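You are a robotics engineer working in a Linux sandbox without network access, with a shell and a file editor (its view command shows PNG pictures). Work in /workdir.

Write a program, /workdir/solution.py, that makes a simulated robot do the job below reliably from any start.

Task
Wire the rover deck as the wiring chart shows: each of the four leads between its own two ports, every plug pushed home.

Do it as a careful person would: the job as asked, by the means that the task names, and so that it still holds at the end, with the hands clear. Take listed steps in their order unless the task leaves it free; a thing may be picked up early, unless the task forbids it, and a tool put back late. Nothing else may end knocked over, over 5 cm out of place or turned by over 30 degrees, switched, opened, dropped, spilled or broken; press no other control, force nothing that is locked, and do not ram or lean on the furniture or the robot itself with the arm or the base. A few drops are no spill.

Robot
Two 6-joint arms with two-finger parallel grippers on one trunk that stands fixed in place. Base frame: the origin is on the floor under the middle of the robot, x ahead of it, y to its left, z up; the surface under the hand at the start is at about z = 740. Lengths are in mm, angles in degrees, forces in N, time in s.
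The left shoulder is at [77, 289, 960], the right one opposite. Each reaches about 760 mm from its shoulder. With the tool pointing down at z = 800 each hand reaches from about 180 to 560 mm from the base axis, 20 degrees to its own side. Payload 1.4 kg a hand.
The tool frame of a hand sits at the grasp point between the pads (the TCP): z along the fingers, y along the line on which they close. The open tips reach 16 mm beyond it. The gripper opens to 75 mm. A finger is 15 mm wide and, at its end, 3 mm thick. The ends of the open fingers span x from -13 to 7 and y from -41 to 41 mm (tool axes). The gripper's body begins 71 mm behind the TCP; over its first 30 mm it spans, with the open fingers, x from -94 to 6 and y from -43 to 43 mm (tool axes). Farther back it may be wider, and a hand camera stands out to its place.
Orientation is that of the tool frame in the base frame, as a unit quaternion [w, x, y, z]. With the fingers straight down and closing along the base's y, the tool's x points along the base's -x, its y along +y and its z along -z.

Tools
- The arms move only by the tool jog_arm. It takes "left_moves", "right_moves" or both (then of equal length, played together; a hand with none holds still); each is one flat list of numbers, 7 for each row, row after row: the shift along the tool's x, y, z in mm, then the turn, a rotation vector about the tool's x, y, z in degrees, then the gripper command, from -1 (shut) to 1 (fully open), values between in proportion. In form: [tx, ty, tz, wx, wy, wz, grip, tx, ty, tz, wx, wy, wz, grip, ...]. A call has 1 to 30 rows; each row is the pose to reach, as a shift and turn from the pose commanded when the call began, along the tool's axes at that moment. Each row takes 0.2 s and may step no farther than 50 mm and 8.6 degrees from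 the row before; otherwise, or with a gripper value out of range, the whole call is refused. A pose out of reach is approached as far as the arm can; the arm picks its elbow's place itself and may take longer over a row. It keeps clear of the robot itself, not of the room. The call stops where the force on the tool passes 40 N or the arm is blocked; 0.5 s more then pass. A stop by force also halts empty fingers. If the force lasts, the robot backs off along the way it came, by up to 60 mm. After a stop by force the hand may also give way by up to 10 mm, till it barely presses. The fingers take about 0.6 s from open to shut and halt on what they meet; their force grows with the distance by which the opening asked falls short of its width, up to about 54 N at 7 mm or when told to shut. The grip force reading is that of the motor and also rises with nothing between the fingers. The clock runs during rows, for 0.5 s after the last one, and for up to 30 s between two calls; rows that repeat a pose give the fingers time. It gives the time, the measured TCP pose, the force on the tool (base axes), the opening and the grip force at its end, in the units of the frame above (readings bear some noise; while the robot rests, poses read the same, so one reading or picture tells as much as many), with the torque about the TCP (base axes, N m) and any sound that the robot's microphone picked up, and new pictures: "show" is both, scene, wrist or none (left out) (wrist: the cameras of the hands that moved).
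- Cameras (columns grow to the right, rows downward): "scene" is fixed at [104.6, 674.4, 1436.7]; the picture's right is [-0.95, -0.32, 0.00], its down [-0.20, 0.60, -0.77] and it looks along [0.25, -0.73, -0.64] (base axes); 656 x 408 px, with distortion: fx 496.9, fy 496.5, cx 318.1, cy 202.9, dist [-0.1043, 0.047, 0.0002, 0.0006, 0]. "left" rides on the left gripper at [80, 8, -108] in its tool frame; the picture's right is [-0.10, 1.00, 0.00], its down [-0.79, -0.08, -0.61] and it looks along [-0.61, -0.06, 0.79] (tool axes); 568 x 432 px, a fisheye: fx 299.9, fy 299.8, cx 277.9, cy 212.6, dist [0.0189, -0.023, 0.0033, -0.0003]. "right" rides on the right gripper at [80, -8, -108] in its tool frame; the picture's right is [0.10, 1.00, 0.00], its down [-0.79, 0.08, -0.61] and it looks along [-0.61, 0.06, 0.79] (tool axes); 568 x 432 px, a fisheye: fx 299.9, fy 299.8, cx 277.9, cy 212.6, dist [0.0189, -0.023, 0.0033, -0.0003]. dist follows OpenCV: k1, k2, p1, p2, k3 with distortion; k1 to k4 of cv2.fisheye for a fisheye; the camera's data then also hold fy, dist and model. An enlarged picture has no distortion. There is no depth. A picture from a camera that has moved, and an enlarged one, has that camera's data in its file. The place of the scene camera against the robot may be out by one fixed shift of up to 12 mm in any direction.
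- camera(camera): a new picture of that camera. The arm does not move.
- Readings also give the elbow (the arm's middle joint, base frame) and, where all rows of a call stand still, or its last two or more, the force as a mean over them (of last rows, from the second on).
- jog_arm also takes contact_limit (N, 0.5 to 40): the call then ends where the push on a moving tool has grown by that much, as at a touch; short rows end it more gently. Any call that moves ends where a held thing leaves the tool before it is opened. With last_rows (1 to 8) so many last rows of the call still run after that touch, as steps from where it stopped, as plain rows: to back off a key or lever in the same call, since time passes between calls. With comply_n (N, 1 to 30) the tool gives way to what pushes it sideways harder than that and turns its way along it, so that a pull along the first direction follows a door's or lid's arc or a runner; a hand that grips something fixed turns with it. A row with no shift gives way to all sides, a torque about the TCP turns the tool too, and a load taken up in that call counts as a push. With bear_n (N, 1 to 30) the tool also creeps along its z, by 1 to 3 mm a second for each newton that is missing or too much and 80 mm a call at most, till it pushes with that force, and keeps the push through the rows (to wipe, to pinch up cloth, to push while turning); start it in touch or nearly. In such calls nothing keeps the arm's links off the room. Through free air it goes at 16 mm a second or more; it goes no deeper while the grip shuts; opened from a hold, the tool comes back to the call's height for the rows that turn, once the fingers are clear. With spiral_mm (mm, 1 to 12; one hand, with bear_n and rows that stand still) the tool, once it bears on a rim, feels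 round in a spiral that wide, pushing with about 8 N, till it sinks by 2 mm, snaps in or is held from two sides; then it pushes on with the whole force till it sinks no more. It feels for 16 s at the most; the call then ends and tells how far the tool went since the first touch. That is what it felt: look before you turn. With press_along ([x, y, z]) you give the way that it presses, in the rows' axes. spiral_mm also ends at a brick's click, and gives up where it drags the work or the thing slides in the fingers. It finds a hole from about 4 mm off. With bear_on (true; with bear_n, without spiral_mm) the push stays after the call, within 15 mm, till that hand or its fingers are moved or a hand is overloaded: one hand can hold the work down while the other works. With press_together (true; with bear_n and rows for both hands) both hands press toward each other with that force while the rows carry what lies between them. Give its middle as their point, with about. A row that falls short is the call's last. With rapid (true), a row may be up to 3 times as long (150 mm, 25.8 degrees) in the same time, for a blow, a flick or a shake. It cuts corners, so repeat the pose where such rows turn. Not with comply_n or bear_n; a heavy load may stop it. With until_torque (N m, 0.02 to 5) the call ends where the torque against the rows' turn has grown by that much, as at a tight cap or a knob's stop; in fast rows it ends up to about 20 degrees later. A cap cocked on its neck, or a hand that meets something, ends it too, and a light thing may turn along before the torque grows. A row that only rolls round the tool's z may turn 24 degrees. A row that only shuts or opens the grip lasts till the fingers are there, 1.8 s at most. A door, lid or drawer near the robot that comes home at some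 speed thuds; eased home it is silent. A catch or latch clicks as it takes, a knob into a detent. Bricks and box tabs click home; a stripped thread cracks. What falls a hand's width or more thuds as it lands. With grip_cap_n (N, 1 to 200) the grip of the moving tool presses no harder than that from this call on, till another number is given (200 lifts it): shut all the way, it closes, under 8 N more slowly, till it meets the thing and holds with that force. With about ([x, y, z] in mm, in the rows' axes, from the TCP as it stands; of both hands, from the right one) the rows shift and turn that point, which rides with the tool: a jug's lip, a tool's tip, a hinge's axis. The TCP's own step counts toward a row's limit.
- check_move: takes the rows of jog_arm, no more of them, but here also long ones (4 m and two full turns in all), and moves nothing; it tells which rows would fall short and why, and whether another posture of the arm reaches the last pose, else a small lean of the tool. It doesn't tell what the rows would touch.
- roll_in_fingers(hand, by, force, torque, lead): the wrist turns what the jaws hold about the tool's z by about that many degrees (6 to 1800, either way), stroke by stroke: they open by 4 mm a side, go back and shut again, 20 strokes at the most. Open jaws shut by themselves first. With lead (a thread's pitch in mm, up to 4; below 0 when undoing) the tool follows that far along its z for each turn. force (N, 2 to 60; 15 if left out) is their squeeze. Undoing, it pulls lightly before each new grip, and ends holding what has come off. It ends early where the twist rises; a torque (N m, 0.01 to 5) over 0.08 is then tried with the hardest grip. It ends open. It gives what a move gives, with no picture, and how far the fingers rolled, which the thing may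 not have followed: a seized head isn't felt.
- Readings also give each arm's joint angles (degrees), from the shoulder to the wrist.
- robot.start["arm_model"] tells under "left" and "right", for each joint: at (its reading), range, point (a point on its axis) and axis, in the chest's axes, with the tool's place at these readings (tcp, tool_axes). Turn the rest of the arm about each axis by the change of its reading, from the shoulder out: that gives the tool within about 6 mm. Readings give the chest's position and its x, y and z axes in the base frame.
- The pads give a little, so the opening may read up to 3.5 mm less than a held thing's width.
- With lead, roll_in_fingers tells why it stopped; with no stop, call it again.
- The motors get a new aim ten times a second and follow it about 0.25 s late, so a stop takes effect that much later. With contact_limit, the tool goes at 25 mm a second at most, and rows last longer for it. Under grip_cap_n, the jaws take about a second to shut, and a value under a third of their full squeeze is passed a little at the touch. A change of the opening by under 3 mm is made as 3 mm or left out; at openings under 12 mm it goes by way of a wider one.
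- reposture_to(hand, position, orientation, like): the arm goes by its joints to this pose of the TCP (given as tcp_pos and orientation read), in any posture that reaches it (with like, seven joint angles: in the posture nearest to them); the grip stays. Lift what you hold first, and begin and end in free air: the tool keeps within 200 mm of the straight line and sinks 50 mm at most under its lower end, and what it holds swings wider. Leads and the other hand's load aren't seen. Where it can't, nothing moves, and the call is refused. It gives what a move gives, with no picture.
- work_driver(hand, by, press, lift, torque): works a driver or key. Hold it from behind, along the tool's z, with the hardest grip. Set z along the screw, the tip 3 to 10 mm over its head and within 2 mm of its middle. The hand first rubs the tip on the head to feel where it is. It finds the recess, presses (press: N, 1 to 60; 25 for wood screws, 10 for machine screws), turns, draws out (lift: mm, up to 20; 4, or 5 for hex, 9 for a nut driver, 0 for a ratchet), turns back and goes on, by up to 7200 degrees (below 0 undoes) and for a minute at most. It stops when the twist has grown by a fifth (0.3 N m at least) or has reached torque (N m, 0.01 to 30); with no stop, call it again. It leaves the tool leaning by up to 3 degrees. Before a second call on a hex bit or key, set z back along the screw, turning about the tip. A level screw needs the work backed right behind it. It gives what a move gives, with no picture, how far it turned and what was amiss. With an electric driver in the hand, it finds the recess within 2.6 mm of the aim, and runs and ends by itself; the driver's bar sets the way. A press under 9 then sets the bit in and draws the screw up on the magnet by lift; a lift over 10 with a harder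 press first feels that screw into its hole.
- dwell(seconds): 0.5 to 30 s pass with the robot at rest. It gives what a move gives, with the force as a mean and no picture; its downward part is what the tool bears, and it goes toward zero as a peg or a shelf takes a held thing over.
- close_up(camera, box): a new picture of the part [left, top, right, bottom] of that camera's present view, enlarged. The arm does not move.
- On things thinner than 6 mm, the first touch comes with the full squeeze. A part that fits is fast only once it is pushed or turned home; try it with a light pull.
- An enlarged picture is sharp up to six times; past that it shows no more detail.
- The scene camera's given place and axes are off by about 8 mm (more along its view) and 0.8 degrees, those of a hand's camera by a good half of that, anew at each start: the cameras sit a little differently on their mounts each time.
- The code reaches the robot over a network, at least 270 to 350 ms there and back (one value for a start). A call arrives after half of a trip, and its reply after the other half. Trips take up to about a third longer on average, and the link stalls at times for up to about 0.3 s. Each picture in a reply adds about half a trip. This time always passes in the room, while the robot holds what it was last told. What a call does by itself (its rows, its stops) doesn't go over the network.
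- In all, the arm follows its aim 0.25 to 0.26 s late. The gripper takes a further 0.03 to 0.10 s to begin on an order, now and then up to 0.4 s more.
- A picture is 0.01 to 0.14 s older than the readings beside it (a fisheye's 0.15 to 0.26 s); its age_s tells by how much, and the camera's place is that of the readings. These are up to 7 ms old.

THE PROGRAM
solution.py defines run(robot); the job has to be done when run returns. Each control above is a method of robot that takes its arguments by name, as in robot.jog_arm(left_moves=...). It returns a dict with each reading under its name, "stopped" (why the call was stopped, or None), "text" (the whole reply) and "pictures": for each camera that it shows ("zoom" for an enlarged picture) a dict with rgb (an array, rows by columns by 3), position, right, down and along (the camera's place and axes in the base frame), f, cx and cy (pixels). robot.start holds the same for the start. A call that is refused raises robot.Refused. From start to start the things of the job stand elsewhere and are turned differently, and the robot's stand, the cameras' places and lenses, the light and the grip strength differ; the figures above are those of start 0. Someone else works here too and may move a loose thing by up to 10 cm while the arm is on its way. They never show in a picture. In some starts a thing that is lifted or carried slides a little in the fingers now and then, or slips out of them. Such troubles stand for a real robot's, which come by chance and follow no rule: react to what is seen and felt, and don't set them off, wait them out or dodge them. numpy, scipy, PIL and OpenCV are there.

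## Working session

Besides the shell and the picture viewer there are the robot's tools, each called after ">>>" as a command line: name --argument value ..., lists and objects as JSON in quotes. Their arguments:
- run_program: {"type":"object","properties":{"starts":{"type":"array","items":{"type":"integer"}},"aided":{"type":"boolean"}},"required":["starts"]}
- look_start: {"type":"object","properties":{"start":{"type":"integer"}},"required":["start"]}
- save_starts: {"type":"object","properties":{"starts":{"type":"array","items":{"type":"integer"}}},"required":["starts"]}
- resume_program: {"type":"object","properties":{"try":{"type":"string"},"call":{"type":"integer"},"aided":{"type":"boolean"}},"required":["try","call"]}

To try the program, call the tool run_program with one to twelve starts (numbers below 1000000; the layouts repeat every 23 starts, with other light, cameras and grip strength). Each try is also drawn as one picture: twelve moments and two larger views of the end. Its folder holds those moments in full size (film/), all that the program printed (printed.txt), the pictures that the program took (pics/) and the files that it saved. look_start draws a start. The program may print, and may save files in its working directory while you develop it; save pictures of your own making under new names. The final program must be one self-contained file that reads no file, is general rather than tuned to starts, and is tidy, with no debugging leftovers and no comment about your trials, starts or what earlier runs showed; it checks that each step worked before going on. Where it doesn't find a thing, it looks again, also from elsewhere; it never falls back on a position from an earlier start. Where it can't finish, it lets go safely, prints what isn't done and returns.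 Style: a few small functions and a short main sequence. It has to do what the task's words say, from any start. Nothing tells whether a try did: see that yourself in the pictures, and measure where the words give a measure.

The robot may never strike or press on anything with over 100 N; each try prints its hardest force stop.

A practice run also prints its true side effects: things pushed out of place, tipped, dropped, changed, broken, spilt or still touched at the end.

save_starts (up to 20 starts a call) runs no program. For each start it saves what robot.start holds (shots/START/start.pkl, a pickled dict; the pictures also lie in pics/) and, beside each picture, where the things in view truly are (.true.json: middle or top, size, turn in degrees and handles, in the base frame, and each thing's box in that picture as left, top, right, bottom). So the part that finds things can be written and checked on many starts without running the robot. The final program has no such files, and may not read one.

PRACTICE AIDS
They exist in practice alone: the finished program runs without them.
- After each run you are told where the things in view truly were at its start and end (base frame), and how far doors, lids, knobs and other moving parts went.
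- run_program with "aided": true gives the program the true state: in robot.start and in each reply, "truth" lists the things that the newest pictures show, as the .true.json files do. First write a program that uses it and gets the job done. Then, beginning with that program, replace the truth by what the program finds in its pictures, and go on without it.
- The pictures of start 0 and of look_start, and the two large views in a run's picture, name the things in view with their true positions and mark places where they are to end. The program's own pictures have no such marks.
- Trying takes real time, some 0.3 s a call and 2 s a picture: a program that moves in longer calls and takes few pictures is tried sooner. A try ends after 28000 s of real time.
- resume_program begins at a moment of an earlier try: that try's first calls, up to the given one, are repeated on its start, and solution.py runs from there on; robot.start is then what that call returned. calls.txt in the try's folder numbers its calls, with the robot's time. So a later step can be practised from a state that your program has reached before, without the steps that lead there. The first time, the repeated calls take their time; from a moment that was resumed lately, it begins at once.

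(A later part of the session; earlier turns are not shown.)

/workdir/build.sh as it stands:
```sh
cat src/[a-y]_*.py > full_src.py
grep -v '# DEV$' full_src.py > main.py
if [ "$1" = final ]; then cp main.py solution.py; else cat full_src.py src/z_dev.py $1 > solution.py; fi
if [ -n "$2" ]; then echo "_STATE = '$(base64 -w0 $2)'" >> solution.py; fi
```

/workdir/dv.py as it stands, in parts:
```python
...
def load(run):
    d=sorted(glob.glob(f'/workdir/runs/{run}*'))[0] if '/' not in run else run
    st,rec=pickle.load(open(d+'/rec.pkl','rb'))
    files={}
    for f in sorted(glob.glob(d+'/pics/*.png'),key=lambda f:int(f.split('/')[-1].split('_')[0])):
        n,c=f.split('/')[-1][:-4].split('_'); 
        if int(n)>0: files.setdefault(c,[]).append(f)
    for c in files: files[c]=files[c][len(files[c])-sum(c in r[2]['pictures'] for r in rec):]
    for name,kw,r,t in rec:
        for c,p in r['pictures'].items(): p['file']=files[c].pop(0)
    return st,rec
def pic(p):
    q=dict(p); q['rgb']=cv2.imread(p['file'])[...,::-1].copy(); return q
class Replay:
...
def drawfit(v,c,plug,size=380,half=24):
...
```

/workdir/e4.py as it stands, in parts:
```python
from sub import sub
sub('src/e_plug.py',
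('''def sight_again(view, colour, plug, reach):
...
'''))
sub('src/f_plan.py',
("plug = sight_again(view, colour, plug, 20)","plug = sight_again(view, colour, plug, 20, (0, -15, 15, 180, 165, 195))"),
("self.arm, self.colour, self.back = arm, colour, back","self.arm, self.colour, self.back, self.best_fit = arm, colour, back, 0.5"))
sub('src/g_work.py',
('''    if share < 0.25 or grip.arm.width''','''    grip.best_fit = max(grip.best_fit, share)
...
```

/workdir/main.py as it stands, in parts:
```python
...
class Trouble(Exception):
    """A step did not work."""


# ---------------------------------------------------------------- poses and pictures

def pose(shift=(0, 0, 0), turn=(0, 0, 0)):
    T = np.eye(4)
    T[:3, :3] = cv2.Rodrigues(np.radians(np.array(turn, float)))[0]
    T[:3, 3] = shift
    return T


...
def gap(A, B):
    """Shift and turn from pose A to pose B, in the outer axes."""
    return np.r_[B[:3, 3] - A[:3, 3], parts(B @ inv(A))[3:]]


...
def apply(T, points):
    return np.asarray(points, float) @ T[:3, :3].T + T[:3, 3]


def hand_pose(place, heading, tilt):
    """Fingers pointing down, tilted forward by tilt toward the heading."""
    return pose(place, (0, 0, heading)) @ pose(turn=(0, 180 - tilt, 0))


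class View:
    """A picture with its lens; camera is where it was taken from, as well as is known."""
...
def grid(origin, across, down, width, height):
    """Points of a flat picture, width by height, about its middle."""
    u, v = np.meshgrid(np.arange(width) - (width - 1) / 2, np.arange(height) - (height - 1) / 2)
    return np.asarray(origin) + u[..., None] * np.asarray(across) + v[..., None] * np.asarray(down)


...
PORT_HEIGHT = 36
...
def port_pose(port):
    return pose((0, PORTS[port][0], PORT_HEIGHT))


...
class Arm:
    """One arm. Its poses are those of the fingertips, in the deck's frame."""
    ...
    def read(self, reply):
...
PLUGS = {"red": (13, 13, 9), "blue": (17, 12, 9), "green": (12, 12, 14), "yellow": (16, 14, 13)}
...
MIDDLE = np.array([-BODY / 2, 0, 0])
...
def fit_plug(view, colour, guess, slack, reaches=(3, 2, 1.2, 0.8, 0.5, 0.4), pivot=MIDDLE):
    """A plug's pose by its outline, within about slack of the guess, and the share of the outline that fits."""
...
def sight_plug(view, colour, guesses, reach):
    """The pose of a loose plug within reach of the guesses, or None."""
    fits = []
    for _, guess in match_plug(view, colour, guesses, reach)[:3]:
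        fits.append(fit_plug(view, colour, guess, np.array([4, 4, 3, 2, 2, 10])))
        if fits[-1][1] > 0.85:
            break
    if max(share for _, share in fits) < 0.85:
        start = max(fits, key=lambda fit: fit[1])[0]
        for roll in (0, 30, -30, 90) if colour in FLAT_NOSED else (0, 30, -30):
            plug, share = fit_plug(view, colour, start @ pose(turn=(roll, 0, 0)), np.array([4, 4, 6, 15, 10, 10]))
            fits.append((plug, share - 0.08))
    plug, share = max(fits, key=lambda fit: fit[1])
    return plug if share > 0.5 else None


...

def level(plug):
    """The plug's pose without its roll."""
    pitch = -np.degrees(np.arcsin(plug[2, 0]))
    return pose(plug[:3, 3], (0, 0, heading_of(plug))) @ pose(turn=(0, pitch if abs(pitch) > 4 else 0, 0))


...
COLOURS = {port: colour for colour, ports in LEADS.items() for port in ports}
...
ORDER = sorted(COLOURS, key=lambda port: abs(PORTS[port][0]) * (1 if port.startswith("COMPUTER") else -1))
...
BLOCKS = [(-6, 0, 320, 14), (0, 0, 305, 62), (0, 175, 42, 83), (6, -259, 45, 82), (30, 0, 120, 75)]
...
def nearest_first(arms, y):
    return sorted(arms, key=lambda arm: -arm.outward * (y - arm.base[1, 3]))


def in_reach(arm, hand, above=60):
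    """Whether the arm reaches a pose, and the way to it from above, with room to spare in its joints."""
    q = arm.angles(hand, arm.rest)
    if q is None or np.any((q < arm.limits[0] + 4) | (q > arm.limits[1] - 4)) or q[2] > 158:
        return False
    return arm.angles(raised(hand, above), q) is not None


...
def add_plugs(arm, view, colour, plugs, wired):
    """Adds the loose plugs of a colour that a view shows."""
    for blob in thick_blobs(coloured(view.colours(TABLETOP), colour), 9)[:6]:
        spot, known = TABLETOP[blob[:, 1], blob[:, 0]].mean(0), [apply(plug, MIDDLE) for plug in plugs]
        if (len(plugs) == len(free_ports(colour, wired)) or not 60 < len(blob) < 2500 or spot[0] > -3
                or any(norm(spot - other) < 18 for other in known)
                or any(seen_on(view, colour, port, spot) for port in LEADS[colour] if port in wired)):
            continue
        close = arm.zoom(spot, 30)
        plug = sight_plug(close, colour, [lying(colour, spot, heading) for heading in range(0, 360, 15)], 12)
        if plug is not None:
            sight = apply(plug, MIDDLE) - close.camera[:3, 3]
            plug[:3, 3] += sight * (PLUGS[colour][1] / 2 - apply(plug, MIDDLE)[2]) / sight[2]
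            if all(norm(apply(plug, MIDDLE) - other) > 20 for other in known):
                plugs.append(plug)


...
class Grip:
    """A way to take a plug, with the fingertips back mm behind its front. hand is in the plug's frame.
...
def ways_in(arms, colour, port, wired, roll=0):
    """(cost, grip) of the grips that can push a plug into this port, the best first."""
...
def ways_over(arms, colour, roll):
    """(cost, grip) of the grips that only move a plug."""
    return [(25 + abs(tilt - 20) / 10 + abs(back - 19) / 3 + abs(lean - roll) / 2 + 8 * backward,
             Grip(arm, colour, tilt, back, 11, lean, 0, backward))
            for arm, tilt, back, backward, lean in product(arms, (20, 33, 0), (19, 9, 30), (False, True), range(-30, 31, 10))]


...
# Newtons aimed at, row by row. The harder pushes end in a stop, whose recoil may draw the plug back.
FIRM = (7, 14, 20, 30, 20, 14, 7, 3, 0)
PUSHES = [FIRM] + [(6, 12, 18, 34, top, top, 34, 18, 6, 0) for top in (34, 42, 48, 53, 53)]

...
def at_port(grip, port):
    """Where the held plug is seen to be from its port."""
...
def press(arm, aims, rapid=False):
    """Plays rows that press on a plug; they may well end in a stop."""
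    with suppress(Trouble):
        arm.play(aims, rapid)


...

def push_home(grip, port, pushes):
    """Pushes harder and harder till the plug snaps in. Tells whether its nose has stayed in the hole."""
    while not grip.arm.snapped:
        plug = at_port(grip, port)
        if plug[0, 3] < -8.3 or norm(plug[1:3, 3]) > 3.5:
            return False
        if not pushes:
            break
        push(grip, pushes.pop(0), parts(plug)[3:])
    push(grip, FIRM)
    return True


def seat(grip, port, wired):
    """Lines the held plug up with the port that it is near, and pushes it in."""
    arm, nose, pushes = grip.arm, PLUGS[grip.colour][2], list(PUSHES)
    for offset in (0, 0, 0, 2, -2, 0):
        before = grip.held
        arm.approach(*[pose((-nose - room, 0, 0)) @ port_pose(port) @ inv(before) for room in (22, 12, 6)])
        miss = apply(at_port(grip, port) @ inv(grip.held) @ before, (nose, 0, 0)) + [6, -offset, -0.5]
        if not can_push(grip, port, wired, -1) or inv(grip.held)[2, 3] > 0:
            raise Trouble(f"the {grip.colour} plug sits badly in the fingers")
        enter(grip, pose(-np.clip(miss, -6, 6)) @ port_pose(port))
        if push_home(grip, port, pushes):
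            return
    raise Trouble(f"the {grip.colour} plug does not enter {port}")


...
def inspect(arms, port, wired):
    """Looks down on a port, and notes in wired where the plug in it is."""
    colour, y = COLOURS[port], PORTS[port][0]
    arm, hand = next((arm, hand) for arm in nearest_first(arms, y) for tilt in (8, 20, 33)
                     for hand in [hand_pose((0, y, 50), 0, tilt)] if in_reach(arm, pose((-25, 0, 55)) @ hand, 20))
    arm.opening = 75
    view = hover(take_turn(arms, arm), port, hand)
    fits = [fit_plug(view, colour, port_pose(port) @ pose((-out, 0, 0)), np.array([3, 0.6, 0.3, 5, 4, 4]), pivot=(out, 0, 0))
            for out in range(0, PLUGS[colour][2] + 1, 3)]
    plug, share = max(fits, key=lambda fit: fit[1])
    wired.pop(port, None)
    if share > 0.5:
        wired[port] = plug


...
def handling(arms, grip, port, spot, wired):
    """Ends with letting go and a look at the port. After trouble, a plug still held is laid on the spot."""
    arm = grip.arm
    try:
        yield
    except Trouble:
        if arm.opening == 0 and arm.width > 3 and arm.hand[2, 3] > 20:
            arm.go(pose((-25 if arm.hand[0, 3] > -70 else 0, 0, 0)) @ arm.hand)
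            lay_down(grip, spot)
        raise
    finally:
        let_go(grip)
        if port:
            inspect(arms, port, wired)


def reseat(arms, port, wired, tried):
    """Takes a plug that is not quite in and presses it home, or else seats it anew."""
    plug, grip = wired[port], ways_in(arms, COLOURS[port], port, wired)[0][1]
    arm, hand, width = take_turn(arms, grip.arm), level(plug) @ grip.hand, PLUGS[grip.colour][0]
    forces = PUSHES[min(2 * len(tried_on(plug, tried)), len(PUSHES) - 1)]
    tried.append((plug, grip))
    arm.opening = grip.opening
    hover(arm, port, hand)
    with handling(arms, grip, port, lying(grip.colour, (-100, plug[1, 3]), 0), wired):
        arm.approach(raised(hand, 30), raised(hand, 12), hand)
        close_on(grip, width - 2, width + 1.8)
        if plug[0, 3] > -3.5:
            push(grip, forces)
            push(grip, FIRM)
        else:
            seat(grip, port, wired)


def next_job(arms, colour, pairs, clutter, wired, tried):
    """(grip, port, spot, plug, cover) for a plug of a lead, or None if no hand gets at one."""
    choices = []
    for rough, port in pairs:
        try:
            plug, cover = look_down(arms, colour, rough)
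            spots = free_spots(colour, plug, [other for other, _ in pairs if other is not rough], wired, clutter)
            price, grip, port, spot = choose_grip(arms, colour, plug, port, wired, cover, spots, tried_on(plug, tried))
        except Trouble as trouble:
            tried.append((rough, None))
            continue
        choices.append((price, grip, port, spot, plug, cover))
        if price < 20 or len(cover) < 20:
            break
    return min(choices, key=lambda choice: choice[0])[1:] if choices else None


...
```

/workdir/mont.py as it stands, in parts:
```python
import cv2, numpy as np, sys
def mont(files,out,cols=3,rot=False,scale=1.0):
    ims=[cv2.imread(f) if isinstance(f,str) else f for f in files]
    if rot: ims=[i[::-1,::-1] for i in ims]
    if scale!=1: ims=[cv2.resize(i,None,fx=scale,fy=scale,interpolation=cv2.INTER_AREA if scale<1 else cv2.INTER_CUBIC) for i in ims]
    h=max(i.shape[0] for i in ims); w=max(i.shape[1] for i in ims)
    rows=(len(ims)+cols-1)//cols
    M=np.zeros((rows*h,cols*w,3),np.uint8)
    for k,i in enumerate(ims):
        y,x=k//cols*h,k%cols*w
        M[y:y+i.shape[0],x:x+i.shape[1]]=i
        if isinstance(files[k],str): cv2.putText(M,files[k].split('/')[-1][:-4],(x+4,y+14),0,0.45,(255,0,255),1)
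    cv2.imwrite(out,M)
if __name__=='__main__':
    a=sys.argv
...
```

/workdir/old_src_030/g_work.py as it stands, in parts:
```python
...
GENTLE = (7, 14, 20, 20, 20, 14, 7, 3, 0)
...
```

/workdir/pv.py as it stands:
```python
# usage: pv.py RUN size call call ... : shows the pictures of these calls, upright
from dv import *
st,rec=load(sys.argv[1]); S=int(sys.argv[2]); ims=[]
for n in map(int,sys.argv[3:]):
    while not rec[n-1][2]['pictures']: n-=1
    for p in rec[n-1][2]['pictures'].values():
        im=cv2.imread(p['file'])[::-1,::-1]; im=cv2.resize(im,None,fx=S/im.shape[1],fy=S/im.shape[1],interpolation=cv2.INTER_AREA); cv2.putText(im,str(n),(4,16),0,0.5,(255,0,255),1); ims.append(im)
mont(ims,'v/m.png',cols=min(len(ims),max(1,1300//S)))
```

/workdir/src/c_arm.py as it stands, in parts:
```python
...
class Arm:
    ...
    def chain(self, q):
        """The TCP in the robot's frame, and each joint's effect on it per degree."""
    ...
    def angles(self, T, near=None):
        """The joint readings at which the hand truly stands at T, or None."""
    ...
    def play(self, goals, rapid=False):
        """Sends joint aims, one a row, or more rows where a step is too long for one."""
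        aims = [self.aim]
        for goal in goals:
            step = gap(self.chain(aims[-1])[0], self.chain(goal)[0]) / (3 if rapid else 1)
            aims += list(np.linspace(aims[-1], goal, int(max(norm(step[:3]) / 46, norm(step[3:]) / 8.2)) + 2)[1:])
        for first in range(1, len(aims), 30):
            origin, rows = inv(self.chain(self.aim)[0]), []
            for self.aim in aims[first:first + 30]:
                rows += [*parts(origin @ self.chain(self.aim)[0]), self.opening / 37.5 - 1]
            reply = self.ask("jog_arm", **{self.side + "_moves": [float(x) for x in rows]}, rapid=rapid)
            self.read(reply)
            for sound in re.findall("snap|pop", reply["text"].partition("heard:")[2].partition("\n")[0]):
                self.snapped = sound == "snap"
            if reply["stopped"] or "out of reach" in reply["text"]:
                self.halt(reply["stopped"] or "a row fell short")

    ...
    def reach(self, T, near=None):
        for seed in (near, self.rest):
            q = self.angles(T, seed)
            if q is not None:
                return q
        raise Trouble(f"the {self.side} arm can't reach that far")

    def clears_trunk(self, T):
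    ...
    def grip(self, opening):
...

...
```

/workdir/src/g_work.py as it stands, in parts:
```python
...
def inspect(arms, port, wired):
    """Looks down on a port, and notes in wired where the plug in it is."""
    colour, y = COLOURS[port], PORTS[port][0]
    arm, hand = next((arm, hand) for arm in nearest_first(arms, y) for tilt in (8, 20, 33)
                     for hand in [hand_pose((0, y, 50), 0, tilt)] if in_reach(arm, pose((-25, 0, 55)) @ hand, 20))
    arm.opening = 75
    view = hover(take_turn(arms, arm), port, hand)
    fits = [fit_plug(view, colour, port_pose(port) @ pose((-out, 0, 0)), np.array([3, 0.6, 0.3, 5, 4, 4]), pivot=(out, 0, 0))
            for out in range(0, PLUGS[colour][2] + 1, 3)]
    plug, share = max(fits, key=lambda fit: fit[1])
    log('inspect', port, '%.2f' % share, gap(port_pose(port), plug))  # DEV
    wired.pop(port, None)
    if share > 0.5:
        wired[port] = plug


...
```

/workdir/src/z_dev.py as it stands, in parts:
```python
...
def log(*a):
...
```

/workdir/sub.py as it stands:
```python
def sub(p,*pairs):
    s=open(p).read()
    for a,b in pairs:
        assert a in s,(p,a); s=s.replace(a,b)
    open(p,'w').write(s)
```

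```bash
cd /workdir && sed -n '/^38 CHECK/,/^143 CHECK/p' runs/040_start76/log.txt | grep -v ' reg ' | cut -c1-150 | head -70; grep -B3 -A3 REPLY runs/040_start79/log.txt | grep -B3 -A3 stopped | cut -c1-200; grep REPLY runs/040_start*/log.txt | grep -v heard | cut -c1-260
```

```text
38 CHECKPOINT 0
43 REPLY None ['left hand would fall short: row 1 (row 1: joint 4 at its end (1 is at the shoulder); short by 6.0 mm and 1.0 degrees; another posture 
47 cover 0 0 0.0
47 JOB red BATTERY: 12 V OUT [-161.08   61.46    0.58  -58.82] left 21 31 [  0. 147.   0.] None
49 pick [-161.29   61.61    6.26    0.01   -0.16  -58.26] hand [-0.43  0.19 34.97]
51 pick [-160.19   62.59    6.57   -0.13   -0.15  -58.01] hand [-2.56  0.8  12.37]
52 down [-1.4   1.41  0.39] [-1.3  0.6  6.2]
53 width 12.1
55 held 0.68 [-21.27  -0.    -5.46  -0.   146.57   0.19] 12.1
58 held 0.61 [-21.29   0.05  -5.54  -0.65 145.84   0.06] 12.1
61 held 0.74 [-21.15   0.03  -5.58  -0.62 146.52  -0.19] 12.1
61 at [-13.13   0.49  -1.43   0.06  -1.34   0.02] model [-16.58  -0.3   -0.63]
65 push 
66 held 0.69 [-20.99  -0.01  -5.51  -0.8  146.65  -0.43] 12.1
66 at [-8.54  0.25  1.47  0.19  0.72 -0.49] model [-10.69  -0.49   1.99]
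68 held 0.74 [-20.9   -0.07  -5.53  -0.83 146.65  -0.84] 12.1
68 at [-8.77  0.21  0.96 -0.02 -1.56 -0.  ] model [-11.74  -0.5    1.69]
72 push 
73 held 0.71 [-20.8   -0.05  -5.56  -0.79 146.64  -1.09] 12.1
73 at [-8.36  0.28  1.41 -0.18  0.26 -0.25] model [-10.82  -0.75   2.03]
75 held 0.70 [-20.7   -0.04  -5.59  -0.65 146.58  -0.88] 12.1
75 at [-8.65  0.3   0.99 -0.48 -1.53 -0.06] model [-11.53  -0.78   1.71]
79 push 
80 held 0.74 [-20.59  -0.06  -5.62  -0.72 146.68  -1.03] 12.1
80 at [-8.65  0.35  1.41 -0.23  0.03 -0.4 ] model [-10.92  -0.72   1.96]
82 held 0.74 [-20.5   -0.08  -5.69  -0.67 146.53  -1.21] 12.1
82 at [-8.97  0.25  1.12 -0.23 -1.33  0.33] model [-11.85  -0.49   1.85]
86 push 
87 held 0.73 [-20.53  -0.05  -5.7   -0.7  146.4   -0.87] 12.1
87 at [-8.84  0.43  1.41 -0.94  0.35 -0.62] model [-11.38  -0.72   1.92]
89 held 0.74 [-20.42  -0.09  -5.71  -0.83 146.44  -0.86] 12.1
89 at [-9.13  0.26  0.93 -0.34 -1.88 -0.1 ] model [-11.94  -0.69   1.76]
93 push 
94 held 0.76 [-20.48  -0.06  -5.75  -0.9  146.34  -1.08] 12.1
94 at [-8.79  0.22  1.37  0.18  0.2  -0.15] model [-11.36  -1.29   1.73]
96 held 0.74 [-20.43  -0.08  -5.74  -0.76 146.44  -1.08] 12.1
96 at [-9.14  0.24  1.04 -0.28 -1.6   0.16] model [-12.16  -0.65   1.67]
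100 push 
101 held 0.74 [-20.42  -0.06  -5.77  -0.76 146.26  -1.08] 12.1
101 at [-8.74  0.35  1.36 -0.37  0.43 -0.42] model [-11.03  -0.52   1.94]
108 inspect BATTERY: 12 V OUT 0.00 [0. 0. 0. 0. 0. 0.]
108 TROUBLE the red plug does not enter BATTERY: 12 V OUT
108 CHECKPOINT 1
119 cover 0 0 0.0
119 JOB red BATTERY: 12 V OUT [-128.3    38.46   -0.84  -72.16] left 21 31 [  0. 147.   0.] None
121 pick [-125.82   32.27    9.13   -0.51   -0.98  -72.8 ] hand [-2.    7.82 35.72]
123 pick [-124.65   32.75    9.97   -0.75   -1.08  -72.66] hand [-1.94  1.6  10.97]
124 down [-1.61  1.97  0.28] [-1.1  0.4  6.5]
125 width 12.1
127 held 0.68 [-21.29  -0.03  -5.4   -0.1  147.09   0.24] 12.1
129 held 0.54 [-21.3    0.05  -5.47  -0.99 148.    -0.47] 12.1
132 held 0.71 [-22.14  -0.05  -4.24  -0.58 152.84  -0.95] 12.1
132 at [-12.34   0.21   0.04  -0.16  -5.6    0.32] model [-13.44  -0.85   0.78]
136 push 
137 held 0.78 [-22.11   0.    -4.19  -0.79 152.09  -0.9 ] 12.1
137 at [-7.79  0.3   1.81 -0.43  1.66 -0.53] model [-8.88 -1.17  1.94]
138 REPLY None ['heard: snap']
138 push snap
139 push snap
143 inspect BATTERY: 12 V OUT 0.95 [-0.21  0.02  0.02 -0.49  1.62 -0.06]
143 CHECKPOINT 2
175 reg 6
175 held 0.70 [-19.47  -0.22  -4.28   0.58 147.1    0.09] 11.0
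175 at [-2.28  0.23  0.4  -0.27 -0.94 -0.04] model [-2.34  0.33 -0.8 ]
176 REPLY stopped in row 7 (right hand): the force on the tool passed its limit at 40 N (the readings are from after the stop); the commanded pose is now the measured one ['heard: snap']
176 push snap
177 push snap
182 reg 18
--
244 reg 16
244 held 0.59 [-21.67  -0.14  -4.71   1.93 146.46  -1.  ] 11.0
244 at [-4.55  0.8   0.53 -0.79 -0.27  0.73] model [-3.76  0.12 -0.25]
245 REPLY stopped in row 7 (right hand): the arm was blocked; the commanded pose is now the measured one ['heard: snap']
245 push snap
246 push snap
251 reg 27
runs/040_start70/log.txt:91 REPLY None ['right hand would fall short: row 1 (row 1: joint 4 at its end (1 is at the shoulder); short by 8.0 mm and 3.0 degrees; another posture of the arm reaches the last pose)']
runs/040_start70/log.txt:191 REPLY None ['left hand would fall short: row 1 (row 1: joint 4 at its end (1 is at the shoulder); short by 6.0 mm and 3.0 degrees; another posture of the arm reaches the last pose)']
runs/040_start70/log.txt:305 REPLY None ['left hand would fall short: row 1, 2 (row 1: joint 4 at its end (1 is at the shoulder); short by 88.0 mm and 124.0 degrees; another posture of the arm reaches the last pose)']
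runs/040_start70/log.txt:307 REPLY None ['left hand out of reach, approached as far as the arm can: row 7 (row 7: joint 4 at its end (1 is at the shoulder); short by 6.0 mm and 2.0 degrees)']
runs/040_start70/log.txt:395 REPLY stopped in row 7 (left hand): the arm was blocked; the commanded pose is now the measured one []
runs/040_start70/log.txt:406 REPLY stopped in row 7 (left hand): the arm was blocked; the commanded pose is now the measured one []
runs/040_start74/log.txt:43 REPLY None ['left hand would fall short: row 1 (row 1: joint 4 at its end (1 is at the shoulder); short by 5.0 mm and 2.0 degrees; another posture of the arm reaches the last pose)']
runs/040_start74/log.txt:176 REPLY None ['left hand would fall short: row 1 (row 1: joint 4 at its end (1 is at the shoulder); short by 36.0 mm and 48.0 degrees; another posture of the arm reaches the last pose)']
runs/040_start76/log.txt:43 REPLY None ['left hand would fall short: row 1 (row 1: joint 4 at its end (1 is at the shoulder); short by 6.0 mm and 1.0 degrees; another posture of the arm reaches the last pose)']
runs/040_start80/log.txt:250 REPLY None ['left hand would fall short: row 1 (row 1: joint 4 at its end (1 is at the shoulder); short by 7.0 mm and 3.0 degrees; another posture of the arm reaches the last pose)']
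runs/040_start82/log.txt:201 REPLY None ['right hand would fall short: row 1 (row 1: joint 4 at its end (1 is at the shoulder); short by 10.0 mm and 2.0 degrees; another posture of the arm reaches the last pose)']
runs/040_start82/log.txt:238 REPLY None ['right hand would fall short: row 1 (row 1: joint 4 at its end (1 is at the shoulder); short by 6.0 mm and 1.0 degrees; another posture of the arm reaches the last pose)']
runs/040_start85/log.txt:285 REPLY None ["left hand would fall short: row 2 (row 2: the arm would meet the robot's body; short by 7.0 mm and 0.0 degrees; no clear posture reaches the last pose from here; it does with the tool turned by [3.0, 12.0, -8.0] degree
runs/040_start85/log.txt:286 REPLY None ["left hand would fall short: row 2 (row 2: the arm would meet the robot's body; short by 7.0 mm and 0.0 degrees; no clear posture reaches the last pose from here; it does with the tool turned by [3.0, 12.0, -8.0] degree
runs/040_start85/log.txt:287 REPLY None ["left hand would fall short: row 2 (row 2: the arm would meet the robot's body; short by 16.0 mm and 0.0 degrees; no clear posture reaches the last pose from here; it does with the tool turned by [3.0, 13.0, -7.0] degre
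runs/040_start88/log.txt:80 REPLY None ['right hand would fall short: row 1 (row 1: joint 4 at its end (1 is at the shoulder); short by 4.0 mm and 1.0 degrees; another posture of the arm reaches the last pose)']
runs/040_start90/log.txt:150 REPLY None ['right hand would fall short: row 1 (row 1: joint 4 at its end (1 is at the shoulder); short by 11.0 mm and 5.0 degrees; another posture of the arm reaches the last pose)']
runs/040_start90/log.txt:183 REPLY None ['left hand would fall short: row 1 (row 1: joint 4 at its end (1 is at the shoulder); short by 9.0 mm and 2.0 degrees; another posture of the arm reaches the last pose)']
runs/040_start90/log.txt:244 REPLY None ['right hand would fall short: row 1 (row 1: joint 4 at its end (1 is at the shoulder); short by 14.0 mm and 5.0 degrees; another posture of the arm reaches the last pose)']
runs/040_start91/log.txt:192 REPLY None ['left hand would fall short: row 1 (row 1: joint 4 at its end (1 is at the shoulder); short by 6.0 mm and 1.0 degrees; another posture of the arm reaches the last pose)']
runs/040_start91/log.txt:292 REPLY None ['right hand would fall short: row 1 (row 1: joint 4 at its end (1 is at the shoulder); short by 5.0 mm and 1.0 degrees; another posture of the arm reaches the last pose)']
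```

```bash
cd /workdir && python3 pv.py 040_start76 420 57 61 65 73 81 137
```

```text
(no output)
```

View /workdir/v/m.png

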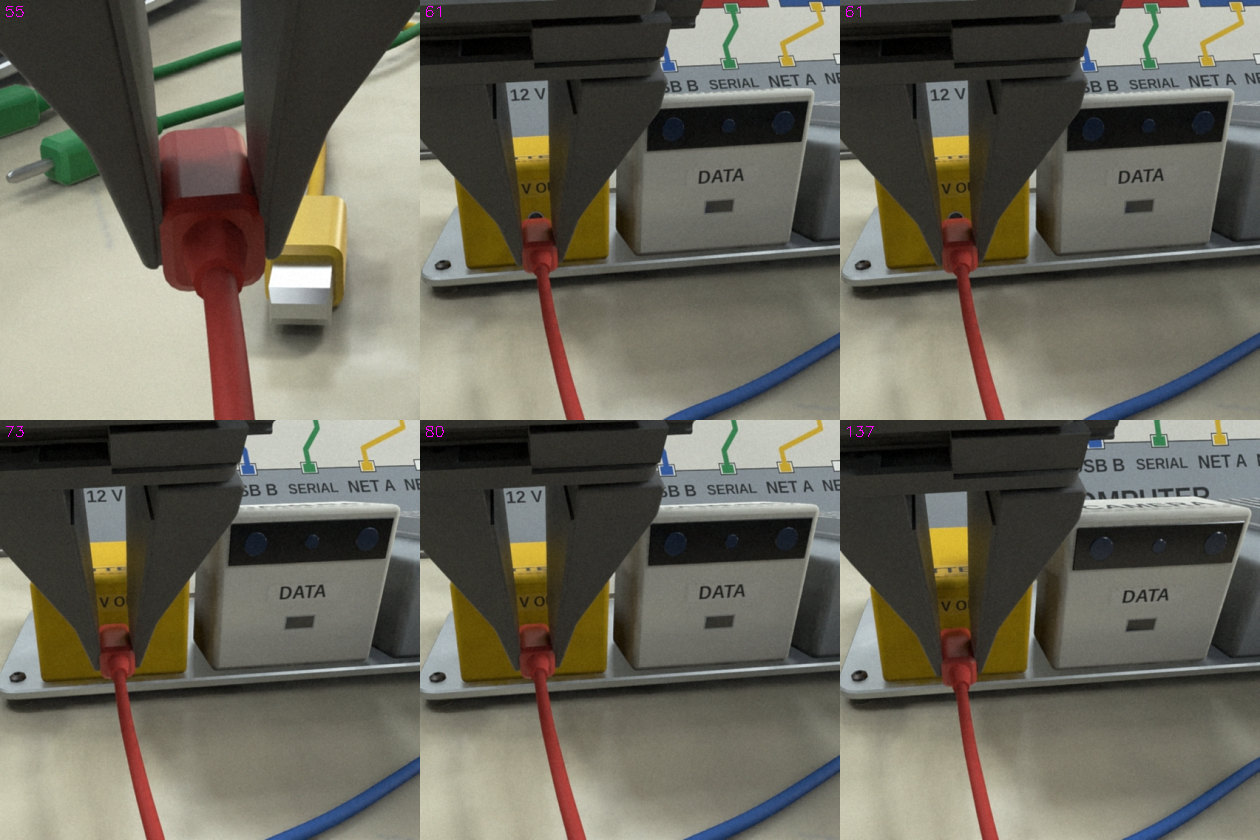

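```bash
cd /workdir && python3 - <<'E'
from dv import *
from main import *
st,rec=load('040_start70'); R=Replay('040_start70'); A=Arm(R,'left'); print(A.limits)
for n in range(303,310):
    r=rec[n-1][2]; print(n, rec[n-1][0], r.get('left_tcp_pos'), r.get('left_joint angles'), len(rec[n-1][1].get('left_moves',[]))//7)
E
grep -E 'inspect (BATT|COMPUTER: 12)' runs/040_start70/log.txt; python3 pv.py 040_start70 420 85 361 380 390 412 427
```

```text
[[-148.  -88.    2.  -88.    2. -118.]
 [ 173.  118.  175.   88.  178.  118.]]
303 jog_arm [430.3, 49.4, 848.2] [23.9, 60.5, 0.0, 48.7, 82.0, 76.2, 66.6] 18
304 close_up None None 0
305 check_move None None 2
306 jog_arm [398.3, 71.7, 865.8] [35.4, 56.2, 0.0, 50.3, 83.5, 89.4, -15.6] 30
307 jog_arm [414.1, 62.3, 882.9] [37.7, 58.2, 0.0, 42.0, 87.8, 92.0, -31.1] 13
308 reposture_to [414.3, 63.7, 882.1] [37.5, 58.1, 0.0, 42.4, 87.5, 92.0, -31.1] 0
309 jog_arm [394.0, 185.0, 921.6] [17.4, 34.6, 0.0, 74.1, 77.6, 90.8, 16.2] 16
85 inspect BATTERY: 12 V OUT 0.97 [-0.14  0.03  0.1   1.49  1.53  0.02]
361 inspect COMPUTER: 12 V IN 0.75 [ 0.09 -0.31  0.56  0.62 -0.08 -0.28]
376 inspect COMPUTER: 12 V IN 0.85 [ 0.58 -0.16  0.17  4.27 -1.23  0.23]
380 inspect BATTERY: 12 V OUT 0.99 [-1.21  0.01  1.01  0.54  5.3  -0.1 ]
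390 inspect BATTERY: 12 V OUT 1.00 [-1.32  0.03  0.93  0.32  4.92 -0.08]
401 inspect BATTERY: 12 V OUT 1.00 [-1.55  0.02  0.7  -0.58  3.99  0.02]
412 inspect BATTERY: 12 V OUT 1.00 [-1.07  0.01  0.8  -1.46  4.83  0.03]
427 inspect COMPUTER: 12 V IN 0.73 [-2.01 -0.21  1.38 -0.03  6.48 -0.52]
431 inspect BATTERY: 12 V OUT 0.99 [-1.26  0.03  1.01 -1.19  5.22  0.05]
441 inspect COMPUTER: 12 V IN 0.73 [-0.07 -0.22  0.53  0.62 -0.17 -0.67]
455 inspect COMPUTER: 12 V IN 0.77 [-0.11 -0.19  0.59  0.17 -0.02 -0.64]
459 inspect BATTERY: 12 V OUT 1.00 [-1.08  0.02  0.74 -1.25  4.87  0.05]
```

View /workdir/v/m.png

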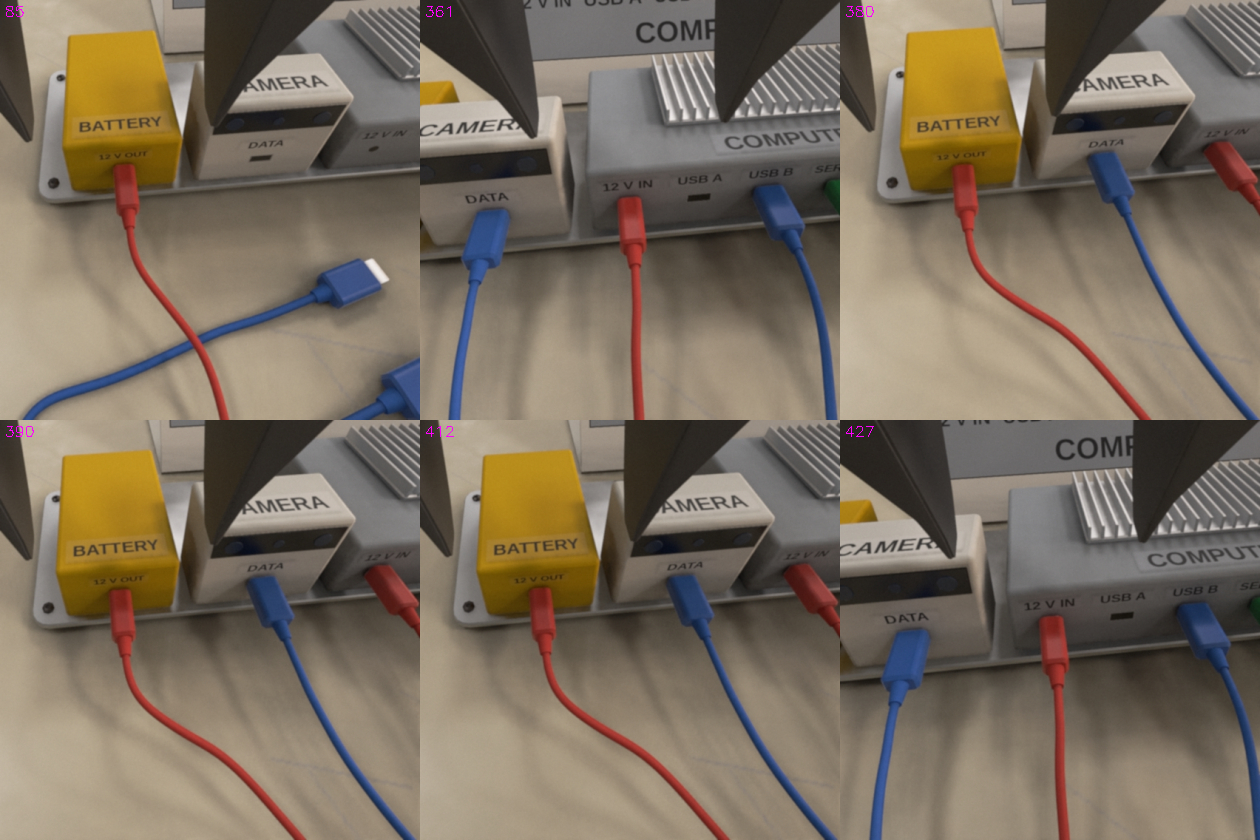

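```bash
cd /workdir && cat > t29.py <<'E'
from dv import *
from main import *
rows=[]
for d in sorted(glob.glob('runs/0[34]*_start*')):
    if int(d[5:8]) not in (34,38,40): continue
    try: F=pickle.load(open(d+'/fits.pkl','rb'))
    except Exception: continue
    cam={f[0]+1:f[1] for f in F}
    for l in open(d+'/log.txt'):
        m=re.match(r'(\d+) inspect (.*) (\d\.\d\d) \[(.*)\]',l)
        if m and float(m[3])>0.5:
            g=np.array(m[4].split(),float); port=m[2]; s=port_pose(port)[:3,3]-cam[int(m[1])][:3,3]
            rows.append((d[5:],int(m[1]),port,float(m[3]),g,g[0]-g[2]*s[0]/s[2]))
for port in ORDER:
    a=np.array([(r[4][0],r[5]) for r in rows if r[2]==port and r[4][0]>-2.2])
    print(port.ljust(20),len(a),'raw',np.percentile(a[:,0],[0,2,50,98,100]),'slid',np.percentile(a[:,1],[0,2,50,98,100]))
for r in rows:
    if min(r[4][0],r[5])<-0.75: print(*r[:5],round(r[5],2))
E
python3 t29.py
```

```text
BATTERY: 12 V OUT    67 raw [-1.55 -1.3  -0.37 -0.12 -0.1 ] slid [-1.13 -0.72 -0.25 -0.06 -0.05]
SCANNER: NET         64 raw [-0.25 -0.24  0.1   0.41  0.42] slid [-0.43 -0.38 -0.05  0.19  0.21]
CAMERA: DATA         68 raw [-0.72 -0.67 -0.08  0.19  0.37] slid [-0.82 -0.7  -0.11  0.28  0.36]
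DRIVER: SERIAL       67 raw [-0.48 -0.38  0.05  0.4   0.5 ] slid [-0.44 -0.28 -0.02  0.39  0.49]
COMPUTER: USB B      69 raw [-2.13 -0.35  0.18  0.8   0.93] slid [-1.75 -0.33  0.2   0.92  1.04]
COMPUTER: SERIAL     70 raw [-1.58 -0.74 -0.03  0.24  0.39] slid [-1.69 -0.86 -0.12  0.28  0.5 ]
COMPUTER: NET A      66 raw [-0.73 -0.65 -0.09  0.29  0.35] slid [-0.39 -0.36 -0.13  0.36  0.39]
COMPUTER: 12 V IN    65 raw [-2.01 -0.7  -0.07  0.59  0.61] slid [-0.88 -0.24  0.03  0.72  0.73]
034_start30 318 CAMERA: DATA 1.0 [-0.7  -0.25 -0.18  0.62  2.12  3.53] -0.82
034_start32 224 COMPUTER: SERIAL 1.0 [-0.84 -0.06 -0.29  0.25  4.21 -0.08] -1.02
034_start34 319 CAMERA: DATA 1.0 [-0.72 -0.09 -0.07 -0.41  1.72  1.35] -0.77
038_start45 509 BATTERY: 12 V OUT 0.95 [-0.81  0.08  0.55 -0.92  2.52  0.05] -0.45
038_start49 118 COMPUTER: SERIAL 0.99 [-1.58  0.21 -0.18  0.33  2.63 -1.32] -1.69
038_start59 371 COMPUTER: USB B 0.99 [-3.29  0.7   0.02  0.79  4.28 -8.13] -3.28
038_start59 387 COMPUTER: USB B 0.99 [-2.93  0.67 -0.04  0.8   3.41 -7.72] -2.95
038_start59 398 COMPUTER: USB B 0.99 [-2.63  0.57  0.02  0.98  3.32 -6.77] -2.62
038_start59 409 COMPUTER: USB B 0.99 [-2.13  0.49  0.61  1.89  4.62 -5.38] -1.75
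040_start70 380 BATTERY: 12 V OUT 0.99 [-1.21  0.01  1.01  0.54  5.3  -0.1 ] -0.6
040_start70 390 BATTERY: 12 V OUT 1.0 [-1.32  0.03  0.93  0.32  4.92 -0.08] -0.75
040_start70 401 BATTERY: 12 V OUT 1.0 [-1.55  0.02  0.7  -0.58  3.99  0.02] -1.13
040_start70 412 BATTERY: 12 V OUT 1.0 [-1.07  0.01  0.8  -1.46  4.83  0.03] -0.58
040_start70 427 COMPUTER: 12 V IN 0.73 [-2.01 -0.21  1.38 -0.03  6.48 -0.52] -0.88
040_start70 431 BATTERY: 12 V OUT 0.99 [-1.26  0.03  1.01 -1.19  5.22  0.05] -0.64
040_start70 459 BATTERY: 12 V OUT 1.0 [-1.08  0.02  0.74 -1.25  4.87  0.05] -0.63
```

```bash
cd /workdir && cp -r src old_src_040 && python3 - <<'E'
from sub import sub
sub('src/a_base.py',
('''    """A step did not work."""

''','''    """A step did not work."""


def first(options, reason):
    """The first of the options; trouble if there is none."""
    for option in options:
        return option
    raise Trouble(reason)

'''))
sub('src/c_arm.py',
('''        for goal in goals:
            step = gap(self.chain(aims[-1])[0], self.chain(goal)[0]) / (3 if rapid else 1)
''','''        for goal in np.clip(goals, self.limits[0] + 1, self.limits[1] - 1):
            step = gap(self.chain(aims[-1])[0], self.chain(goal)[0]) / (3 if rapid else 1)
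'''),
('''        for first in range(1, len(aims), 30):''','''        for row in range(1, len(aims), 30):'''),
('aims[first:first + 30]','aims[row:row + 30]'),
('''        for seed in (near, self.rest):
            q = self.angles(T, seed)
            if q is not None:
                return q
        raise Trouble(f"the {self.side} arm can't reach that far")
''','''        postures = (self.angles(T, seed) for seed in (near, self.rest))
        return first((q for q in postures if q is not None), f"the {self.side} arm can't reach that far")
'''))
sub('src/e_plug.py',
('''def level(plug):''','''def at_height(view, plug, point, height):
    """The plug slid along the line of sight, where a picture tells least, till a point of it is that high."""
    sight = apply(plug, point) - view.camera[:3, 3]
    return pose(sight * (height - apply(plug, point)[2]) / sight[2]) @ plug


def level(plug):'''))
sub('src/f_plan.py',
('''            sight = apply(plug, MIDDLE) - close.camera[:3, 3]
            plug[:3, 3] += sight * (PLUGS[colour][1] / 2 - apply(plug, MIDDLE)[2]) / sight[2]
''','''            plug = at_height(close, plug, MIDDLE, PLUGS[colour][1] / 2)
'''))
sub('src/g_work.py',
('''def push_home(grip, port, pushes):
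    """Pushes harder and harder till the plug snaps in. Tells whether its nose has stayed in the hole."""
''','''def push_home(grip, port, pushes, most_out):
    """Pushes harder and harder till the plug snaps in. Tells whether its nose has stayed in the hole."""
'''),
('if plug[0, 3] < -8.3 or','if plug[0, 3] < -most_out or'),
('''        miss = apply(at_port(grip, port) @ inv(grip.held) @ before, (nose, 0, 0)) + [6, -offset, -0.5]
''','''        plug = at_port(grip, port)
        caught = plug[0, 3] > -nose - 1.5       # it has not come back with the hand, so the hole holds its nose
        miss = apply(plug @ inv(grip.held) @ before, (nose, 0, 0)) + [6, -offset, -0.5]
'''),
('if push_home(grip, port, pushes):','if push_home(grip, port, pushes, nose + 1.5 if caught else 8.3):'),
('''    arm, hand = next((arm, hand) for arm in nearest_first(arms, y) for tilt in (8, 20, 33)
                     for hand in [hand_pose((0, y, 50), 0, tilt)] if in_reach(arm, pose((-25, 0, 55)) @ hand, 20))
''','''    ways = product(nearest_first(arms, y), [hand_pose((0, y, 50), 0, tilt) for tilt in (8, 20, 33)])
    arm, hand = first(((arm, hand) for arm, hand in ways if in_reach(arm, pose((-25, 0, 55)) @ hand, 20)),
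                      f"no camera gets over {port}")
'''),
('''    plug, share = max(fits, key=lambda fit: fit[1])
    log('inspect\'''','''    plug, share = max(fits, key=lambda fit: fit[1])
    plug = at_height(view, plug, (0, 0, 0), PORT_HEIGHT)
    log('inspect\''''),
('''    plug, grip = wired[port], ways_in(arms, COLOURS[port], port, wired)[0][1]
''','''    plug, (_, grip) = wired[port], first(ways_in(arms, COLOURS[port], port, wired), f"no hand gets at {port}")
'''))
E
sh build.sh full.py && python3 -c "import main" && wc main.py && awk 'length>120' main.py | wc -l && awk 'length>120 {print length": "$0}' main.py
```

```text
 1338  8776 64218 main.py
7
121:         u, v = np.abs(grid((0, 0), (1, 0), (0, 1), int((wide + 3) * scale), int(((high or wide) + 3) * scale))).T / scale
123: # The devices' ports from the outside in, then the computer's from the inside out: so few loops come to lie on loose plugs.
132:     hits = [(x > front - margin) & (np.abs(y - middle) < half + margin) & (z < top + margin) for front, middle, half, top in BLOCKS]
126:             for arm, tilt, back, backward, lean in product(arms, (20, 33, 0), (19, 9, 30), (False, True), range(-30, 31, 10))]
123:     rows = [arm.aim + 2 * forward] + [arm.aim + 4 * forward + i / 4 * (left * wag[i] + up * bob[i] / 2) for i in range(17)]
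134:     rows += [arm.aim + (home - arm.aim) * min(1, i / 3) + force * forward for i, force in enumerate((8, 13, 18, 18, 18, 13, 8, 3, 0))]
125:     fits = [fit_plug(view, colour, port_pose(port) @ pose((-out, 0, 0)), np.array([3, 0.6, 0.3, 5, 4, 4]), pivot=(out, 0, 0))
```

```bash
cd /workdir && python3 - <<'E'
from sub import sub
sub('src/b_deck.py',
('''        u, v = np.abs(grid((0, 0), (1, 0), (0, 1), int((wide + 3) * scale), int(((high or wide) + 3) * scale))).T / scale
''','''        width, rows = int((wide + 3) * scale), int(((high or wide) + 3) * scale)
        u, v = np.abs(grid((0, 0), (1, 0), (0, 1), width, rows)).T / scale
'''))
sub('src/f_plan.py',
("# The devices' ports from the outside in, then the computer's from the inside out: so few loops come to lie on loose plugs.",
 "# The devices' ports from the outside in, then the computer's from the inside out: so few loops cover loose plugs."),
('''    hits = [(x > front - margin) & (np.abs(y - middle) < half + margin) & (z < top + margin) for front, middle, half, top in BLOCKS]
''','''    hits = [(x > front - margin) & (np.abs(y - middle) < half + margin) & (z < top + margin)
            for front, middle, half, top in BLOCKS]
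'''),
('''    return [(25 + abs(tilt - 20) / 10 + abs(back - 19) / 3 + abs(lean - roll) / 2 + 8 * backward,
             Grip(arm, colour, tilt, back, 11, lean, 0, backward))
            for arm, tilt, back, backward, lean in product(arms, (20, 33, 0), (19, 9, 30), (False, True), range(-30, 31, 10))]
''','''    ways = product(arms, (20, 33, 0), (19, 9, 30), (False, True), range(-30, 31, 10))
    return [(25 + abs(tilt - 20) / 10 + abs(back - 19) / 3 + abs(lean - roll) / 2 + 8 * backward,
             Grip(arm, colour, tilt, back, 11, lean, 0, backward)) for arm, tilt, back, backward, lean in ways]
'''))
sub('src/g_work.py',
('''    rows = [arm.aim + 2 * forward] + [arm.aim + 4 * forward + i / 4 * (left * wag[i] + up * bob[i] / 2) for i in range(17)]
    rows += [arm.aim + (home - arm.aim) * min(1, i / 3) + force * forward for i, force in enumerate((8, 13, 18, 18, 18, 13, 8, 3, 0))]
    press(arm, rows)
''','''    wiggle = [2 * forward] + [4 * forward + i / 4 * (left * wag[i] + up * bob[i] / 2) for i in range(17)]
    shove = [(home - arm.aim) * min(1, i / 3) + force * forward for i, force in enumerate(GENTLE)]
    press(arm, arm.aim + np.array(wiggle + shove))
'''),
('''FIRM = (7, 14, 20, 30, 20, 14, 7, 3, 0)
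''','''GENTLE, FIRM = (8, 13, 18, 18, 18, 13, 8, 3, 0), (7, 14, 20, 30, 20, 14, 7, 3, 0)
'''),
('''    fits = [fit_plug(view, colour, port_pose(port) @ pose((-out, 0, 0)), np.array([3, 0.6, 0.3, 5, 4, 4]), pivot=(out, 0, 0))
''','''    slack = np.array([3, 0.6, 0.3, 5, 4, 4])
    fits = [fit_plug(view, colour, port_pose(port) @ pose((-out, 0, 0)), slack, pivot=(out, 0, 0))
'''),
('''        except Trouble as trouble:
            log('TROUBLE (skip)', trouble)  # DEV
''','''        except Trouble:
            log('TROUBLE (skip)', _tb.format_exc().splitlines()[-1].split(': ', 1)[1])  # DEV
'''))
E
sh build.sh full.py && python3 -c "import main" && awk 'length>120' main.py | wc -l; sed -n '/^def next_job/,$p' main.py; python3 - <<'E'
import ast,re
src=open('/workdir/main.py').read(); t=ast.parse(src)
names=[n.name for n in ast.walk(t) if isinstance(n,(ast.FunctionDef,ast.ClassDef))]+[x.id for n in t.body if isinstance(n,ast.Assign) for x in ast.walk(n.targets[0]) if isinstance(x,ast.Name)]+[a.asname or a.name for n in t.body if isinstance(n,(ast.Import,ast.ImportFrom)) for a in n.names]
print('used once:',[n for n in names if len(re.findall(r'\b'+n+r'\b',src))<2])
print([l for l in src.split('\n') if re.search(r'log\(|DEV|open\(|pickle|checkpoint',l)])
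E
```

```text
0
def next_job(arms, colour, pairs, clutter, wired, tried):
    """(grip, port, spot, plug, cover) for a plug of a lead, or None if no hand gets at one."""
    choices = []
    for rough, port in pairs:
        try:
            plug, cover = look_down(arms, colour, rough)
            spots = free_spots(colour, plug, [other for other, _ in pairs if other is not rough], wired, clutter)
            price, grip, port, spot = choose_grip(arms, colour, plug, port, wired, cover, spots, tried_on(plug, tried))
        except Trouble:
            tried.append((rough, None))
            continue
        choices.append((price, grip, port, spot, plug, cover))
        if price < 20 or len(cover) < 20:
            break
    return min(choices, key=lambda choice: choice[0])[1:] if choices else None


def wire_next(arms, colour, wired, tried):
    """Puts a plug of a lead into its port, or first moves it to a better place."""
    plugs, clutter = find_plugs(arms, colour, wired)
    pairs = pair_up(plugs, free_ports(colour, wired), tried)
    ends = [plug for plug, _ in pairs] + [wired[port] for port in LEADS[colour] if port in wired]
    if not ends:
        raise Trouble(f"no {colour} plug is to be seen")
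    job = next_job(arms, colour, pairs, clutter, wired, tried)
    if job is None:
        return tug(arms, colour, ends[0], wired, tried)
    grip, port, spot, plug, cover = job
    arm = take_turn(arms, grip.arm)
    tried.append((plug, grip))
    with handling(arms, grip, port, spot, wired):
        pick(grip, plug, exact=bool(port))
        if port:
            lift(arm, cover[np.abs(apply(inv(level(plug)), cover)[:, 1]) < 9])
            plug_in(grip, port, wired)
        else:
            lay_down(grip, spot)


def not_home(wired, tried):
    """The ports whose plugs stand out. A little more is allowed of one that was pressed again."""
    return [port for port, plug in wired.items() if plug[0, 3] < -0.8 - 0.25 * min(3, len(tried_on(plug, tried)))]


def wire_all(arms, wired, tried):
    """Works till a last look along the deck shows every plug home. A port that holds things up is put off."""
    turns = dict.fromkeys(ORDER, 0)
    for _ in range(40):
        try:
            if not_home(wired, tried):
                reseat(arms, not_home(wired, tried)[0], wired, tried)
            elif len(wired) < len(COLOURS):
                port = min((port for port in ORDER if port not in wired), key=lambda port: turns[port] // 4)
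                turns[port] += 1
                wire_next(arms, COLOURS[port], wired, tried)
            else:
                for port in sorted(COLOURS, key=lambda port: PORTS[port][0]):
                    inspect(arms, port, wired)
                if len(wired) == len(COLOURS) and not not_home(wired, tried):
                    return
        except Trouble as trouble:
            print("Trying again:", trouble)


def run(robot):
    arms, wired, tried = [Arm(robot, side) for side in ("left", "right")], {}, []
    try:
        for arm in arms:
            park(arm)
        for arm in arms:
            get_bearings(arm)
        wire_all(arms, wired, tried)
    except Trouble as trouble:
        print("Giving up:", trouble)
    for arm in arms:
        with suppress(Trouble):
            park(arm)
    for port in COLOURS:
        if port not in wired or port in not_home(wired, tried):
            print(f"Not done: no {COLOURS[port]} plug is home in {port}.")
used once: ['run', 'ray']
[]
```

```bash
cd /workdir && grep -h -o -E 'inspect .* [01]\.[0-9][0-9] \[' runs/0[34]*/log.txt | awk '{print $(NF-1)}' | sort -n | uniq -c | tr '\n' ';' | tr -s ' '; echo; grep -E 'inspect .* 0\.[1-7][0-9] \[' runs/03[048]*/log.txt runs/040*/log.txt | cut -c1-140; cat > t30.py <<'E'
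from dv import *
from main import *
ims=[]
for run,n,c in [a.split(':') for a in sys.argv[1:]]:
    n=int(n); st,rec=load(run); F=[f for f in pickle.load(open(glob.glob(f'runs/{run}')[0]+'/fits.pkl','rb')) if f[0]==n-1]; f=max(F,key=lambda f:f[5][1])
    v=View(pic(rec[n-1][2]['pictures']['zoom'])); v.camera=f[1]; im=drawfit(v,f[2],f[5][0],400,30); cv2.putText(im,f'{run} {n} %.2f'%f[5][1],(4,16),0,0.5,(255,0,255),1); ims.append(im)
mont(ims,'v/m.png',cols=3)
E
```

```text
 25 0.00; 1 0.01; 2 0.04; 1 0.05; 1 0.06; 1 0.11; 1 0.72; 2 0.73; 1 0.75; 1 0.76; 1 0.77; 1 0.82; 2 0.85; 2 0.86; 2 0.87; 1 0.88; 1 0.92; 7 0.93; 7 0.94; 13 0.95; 61 0.96; 40 0.97; 51 0.98; 148 0.99; 444 1.00;
runs/030_start5/log.txt:94 inspect CAMERA: DATA 0.11 [-1.42  0.22  0.14 -0.47  1.06 -1.15]
runs/040_start69/log.txt:136 inspect SCANNER: NET 0.76 [ 0.25  0.24 -0.06 -1.26  5.31 -0.31]
runs/040_start69/log.txt:366 inspect SCANNER: NET 0.72 [-0.09  0.27  0.18 -0.78  4.95 -0.71]
runs/040_start70/log.txt:361 inspect COMPUTER: 12 V IN 0.75 [ 0.09 -0.31  0.56  0.62 -0.08 -0.28]
runs/040_start70/log.txt:427 inspect COMPUTER: 12 V IN 0.73 [-2.01 -0.21  1.38 -0.03  6.48 -0.52]
runs/040_start70/log.txt:441 inspect COMPUTER: 12 V IN 0.73 [-0.07 -0.22  0.53  0.62 -0.17 -0.67]
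runs/040_start70/log.txt:455 inspect COMPUTER: 12 V IN 0.77 [-0.11 -0.19  0.59  0.17 -0.02 -0.64]
```

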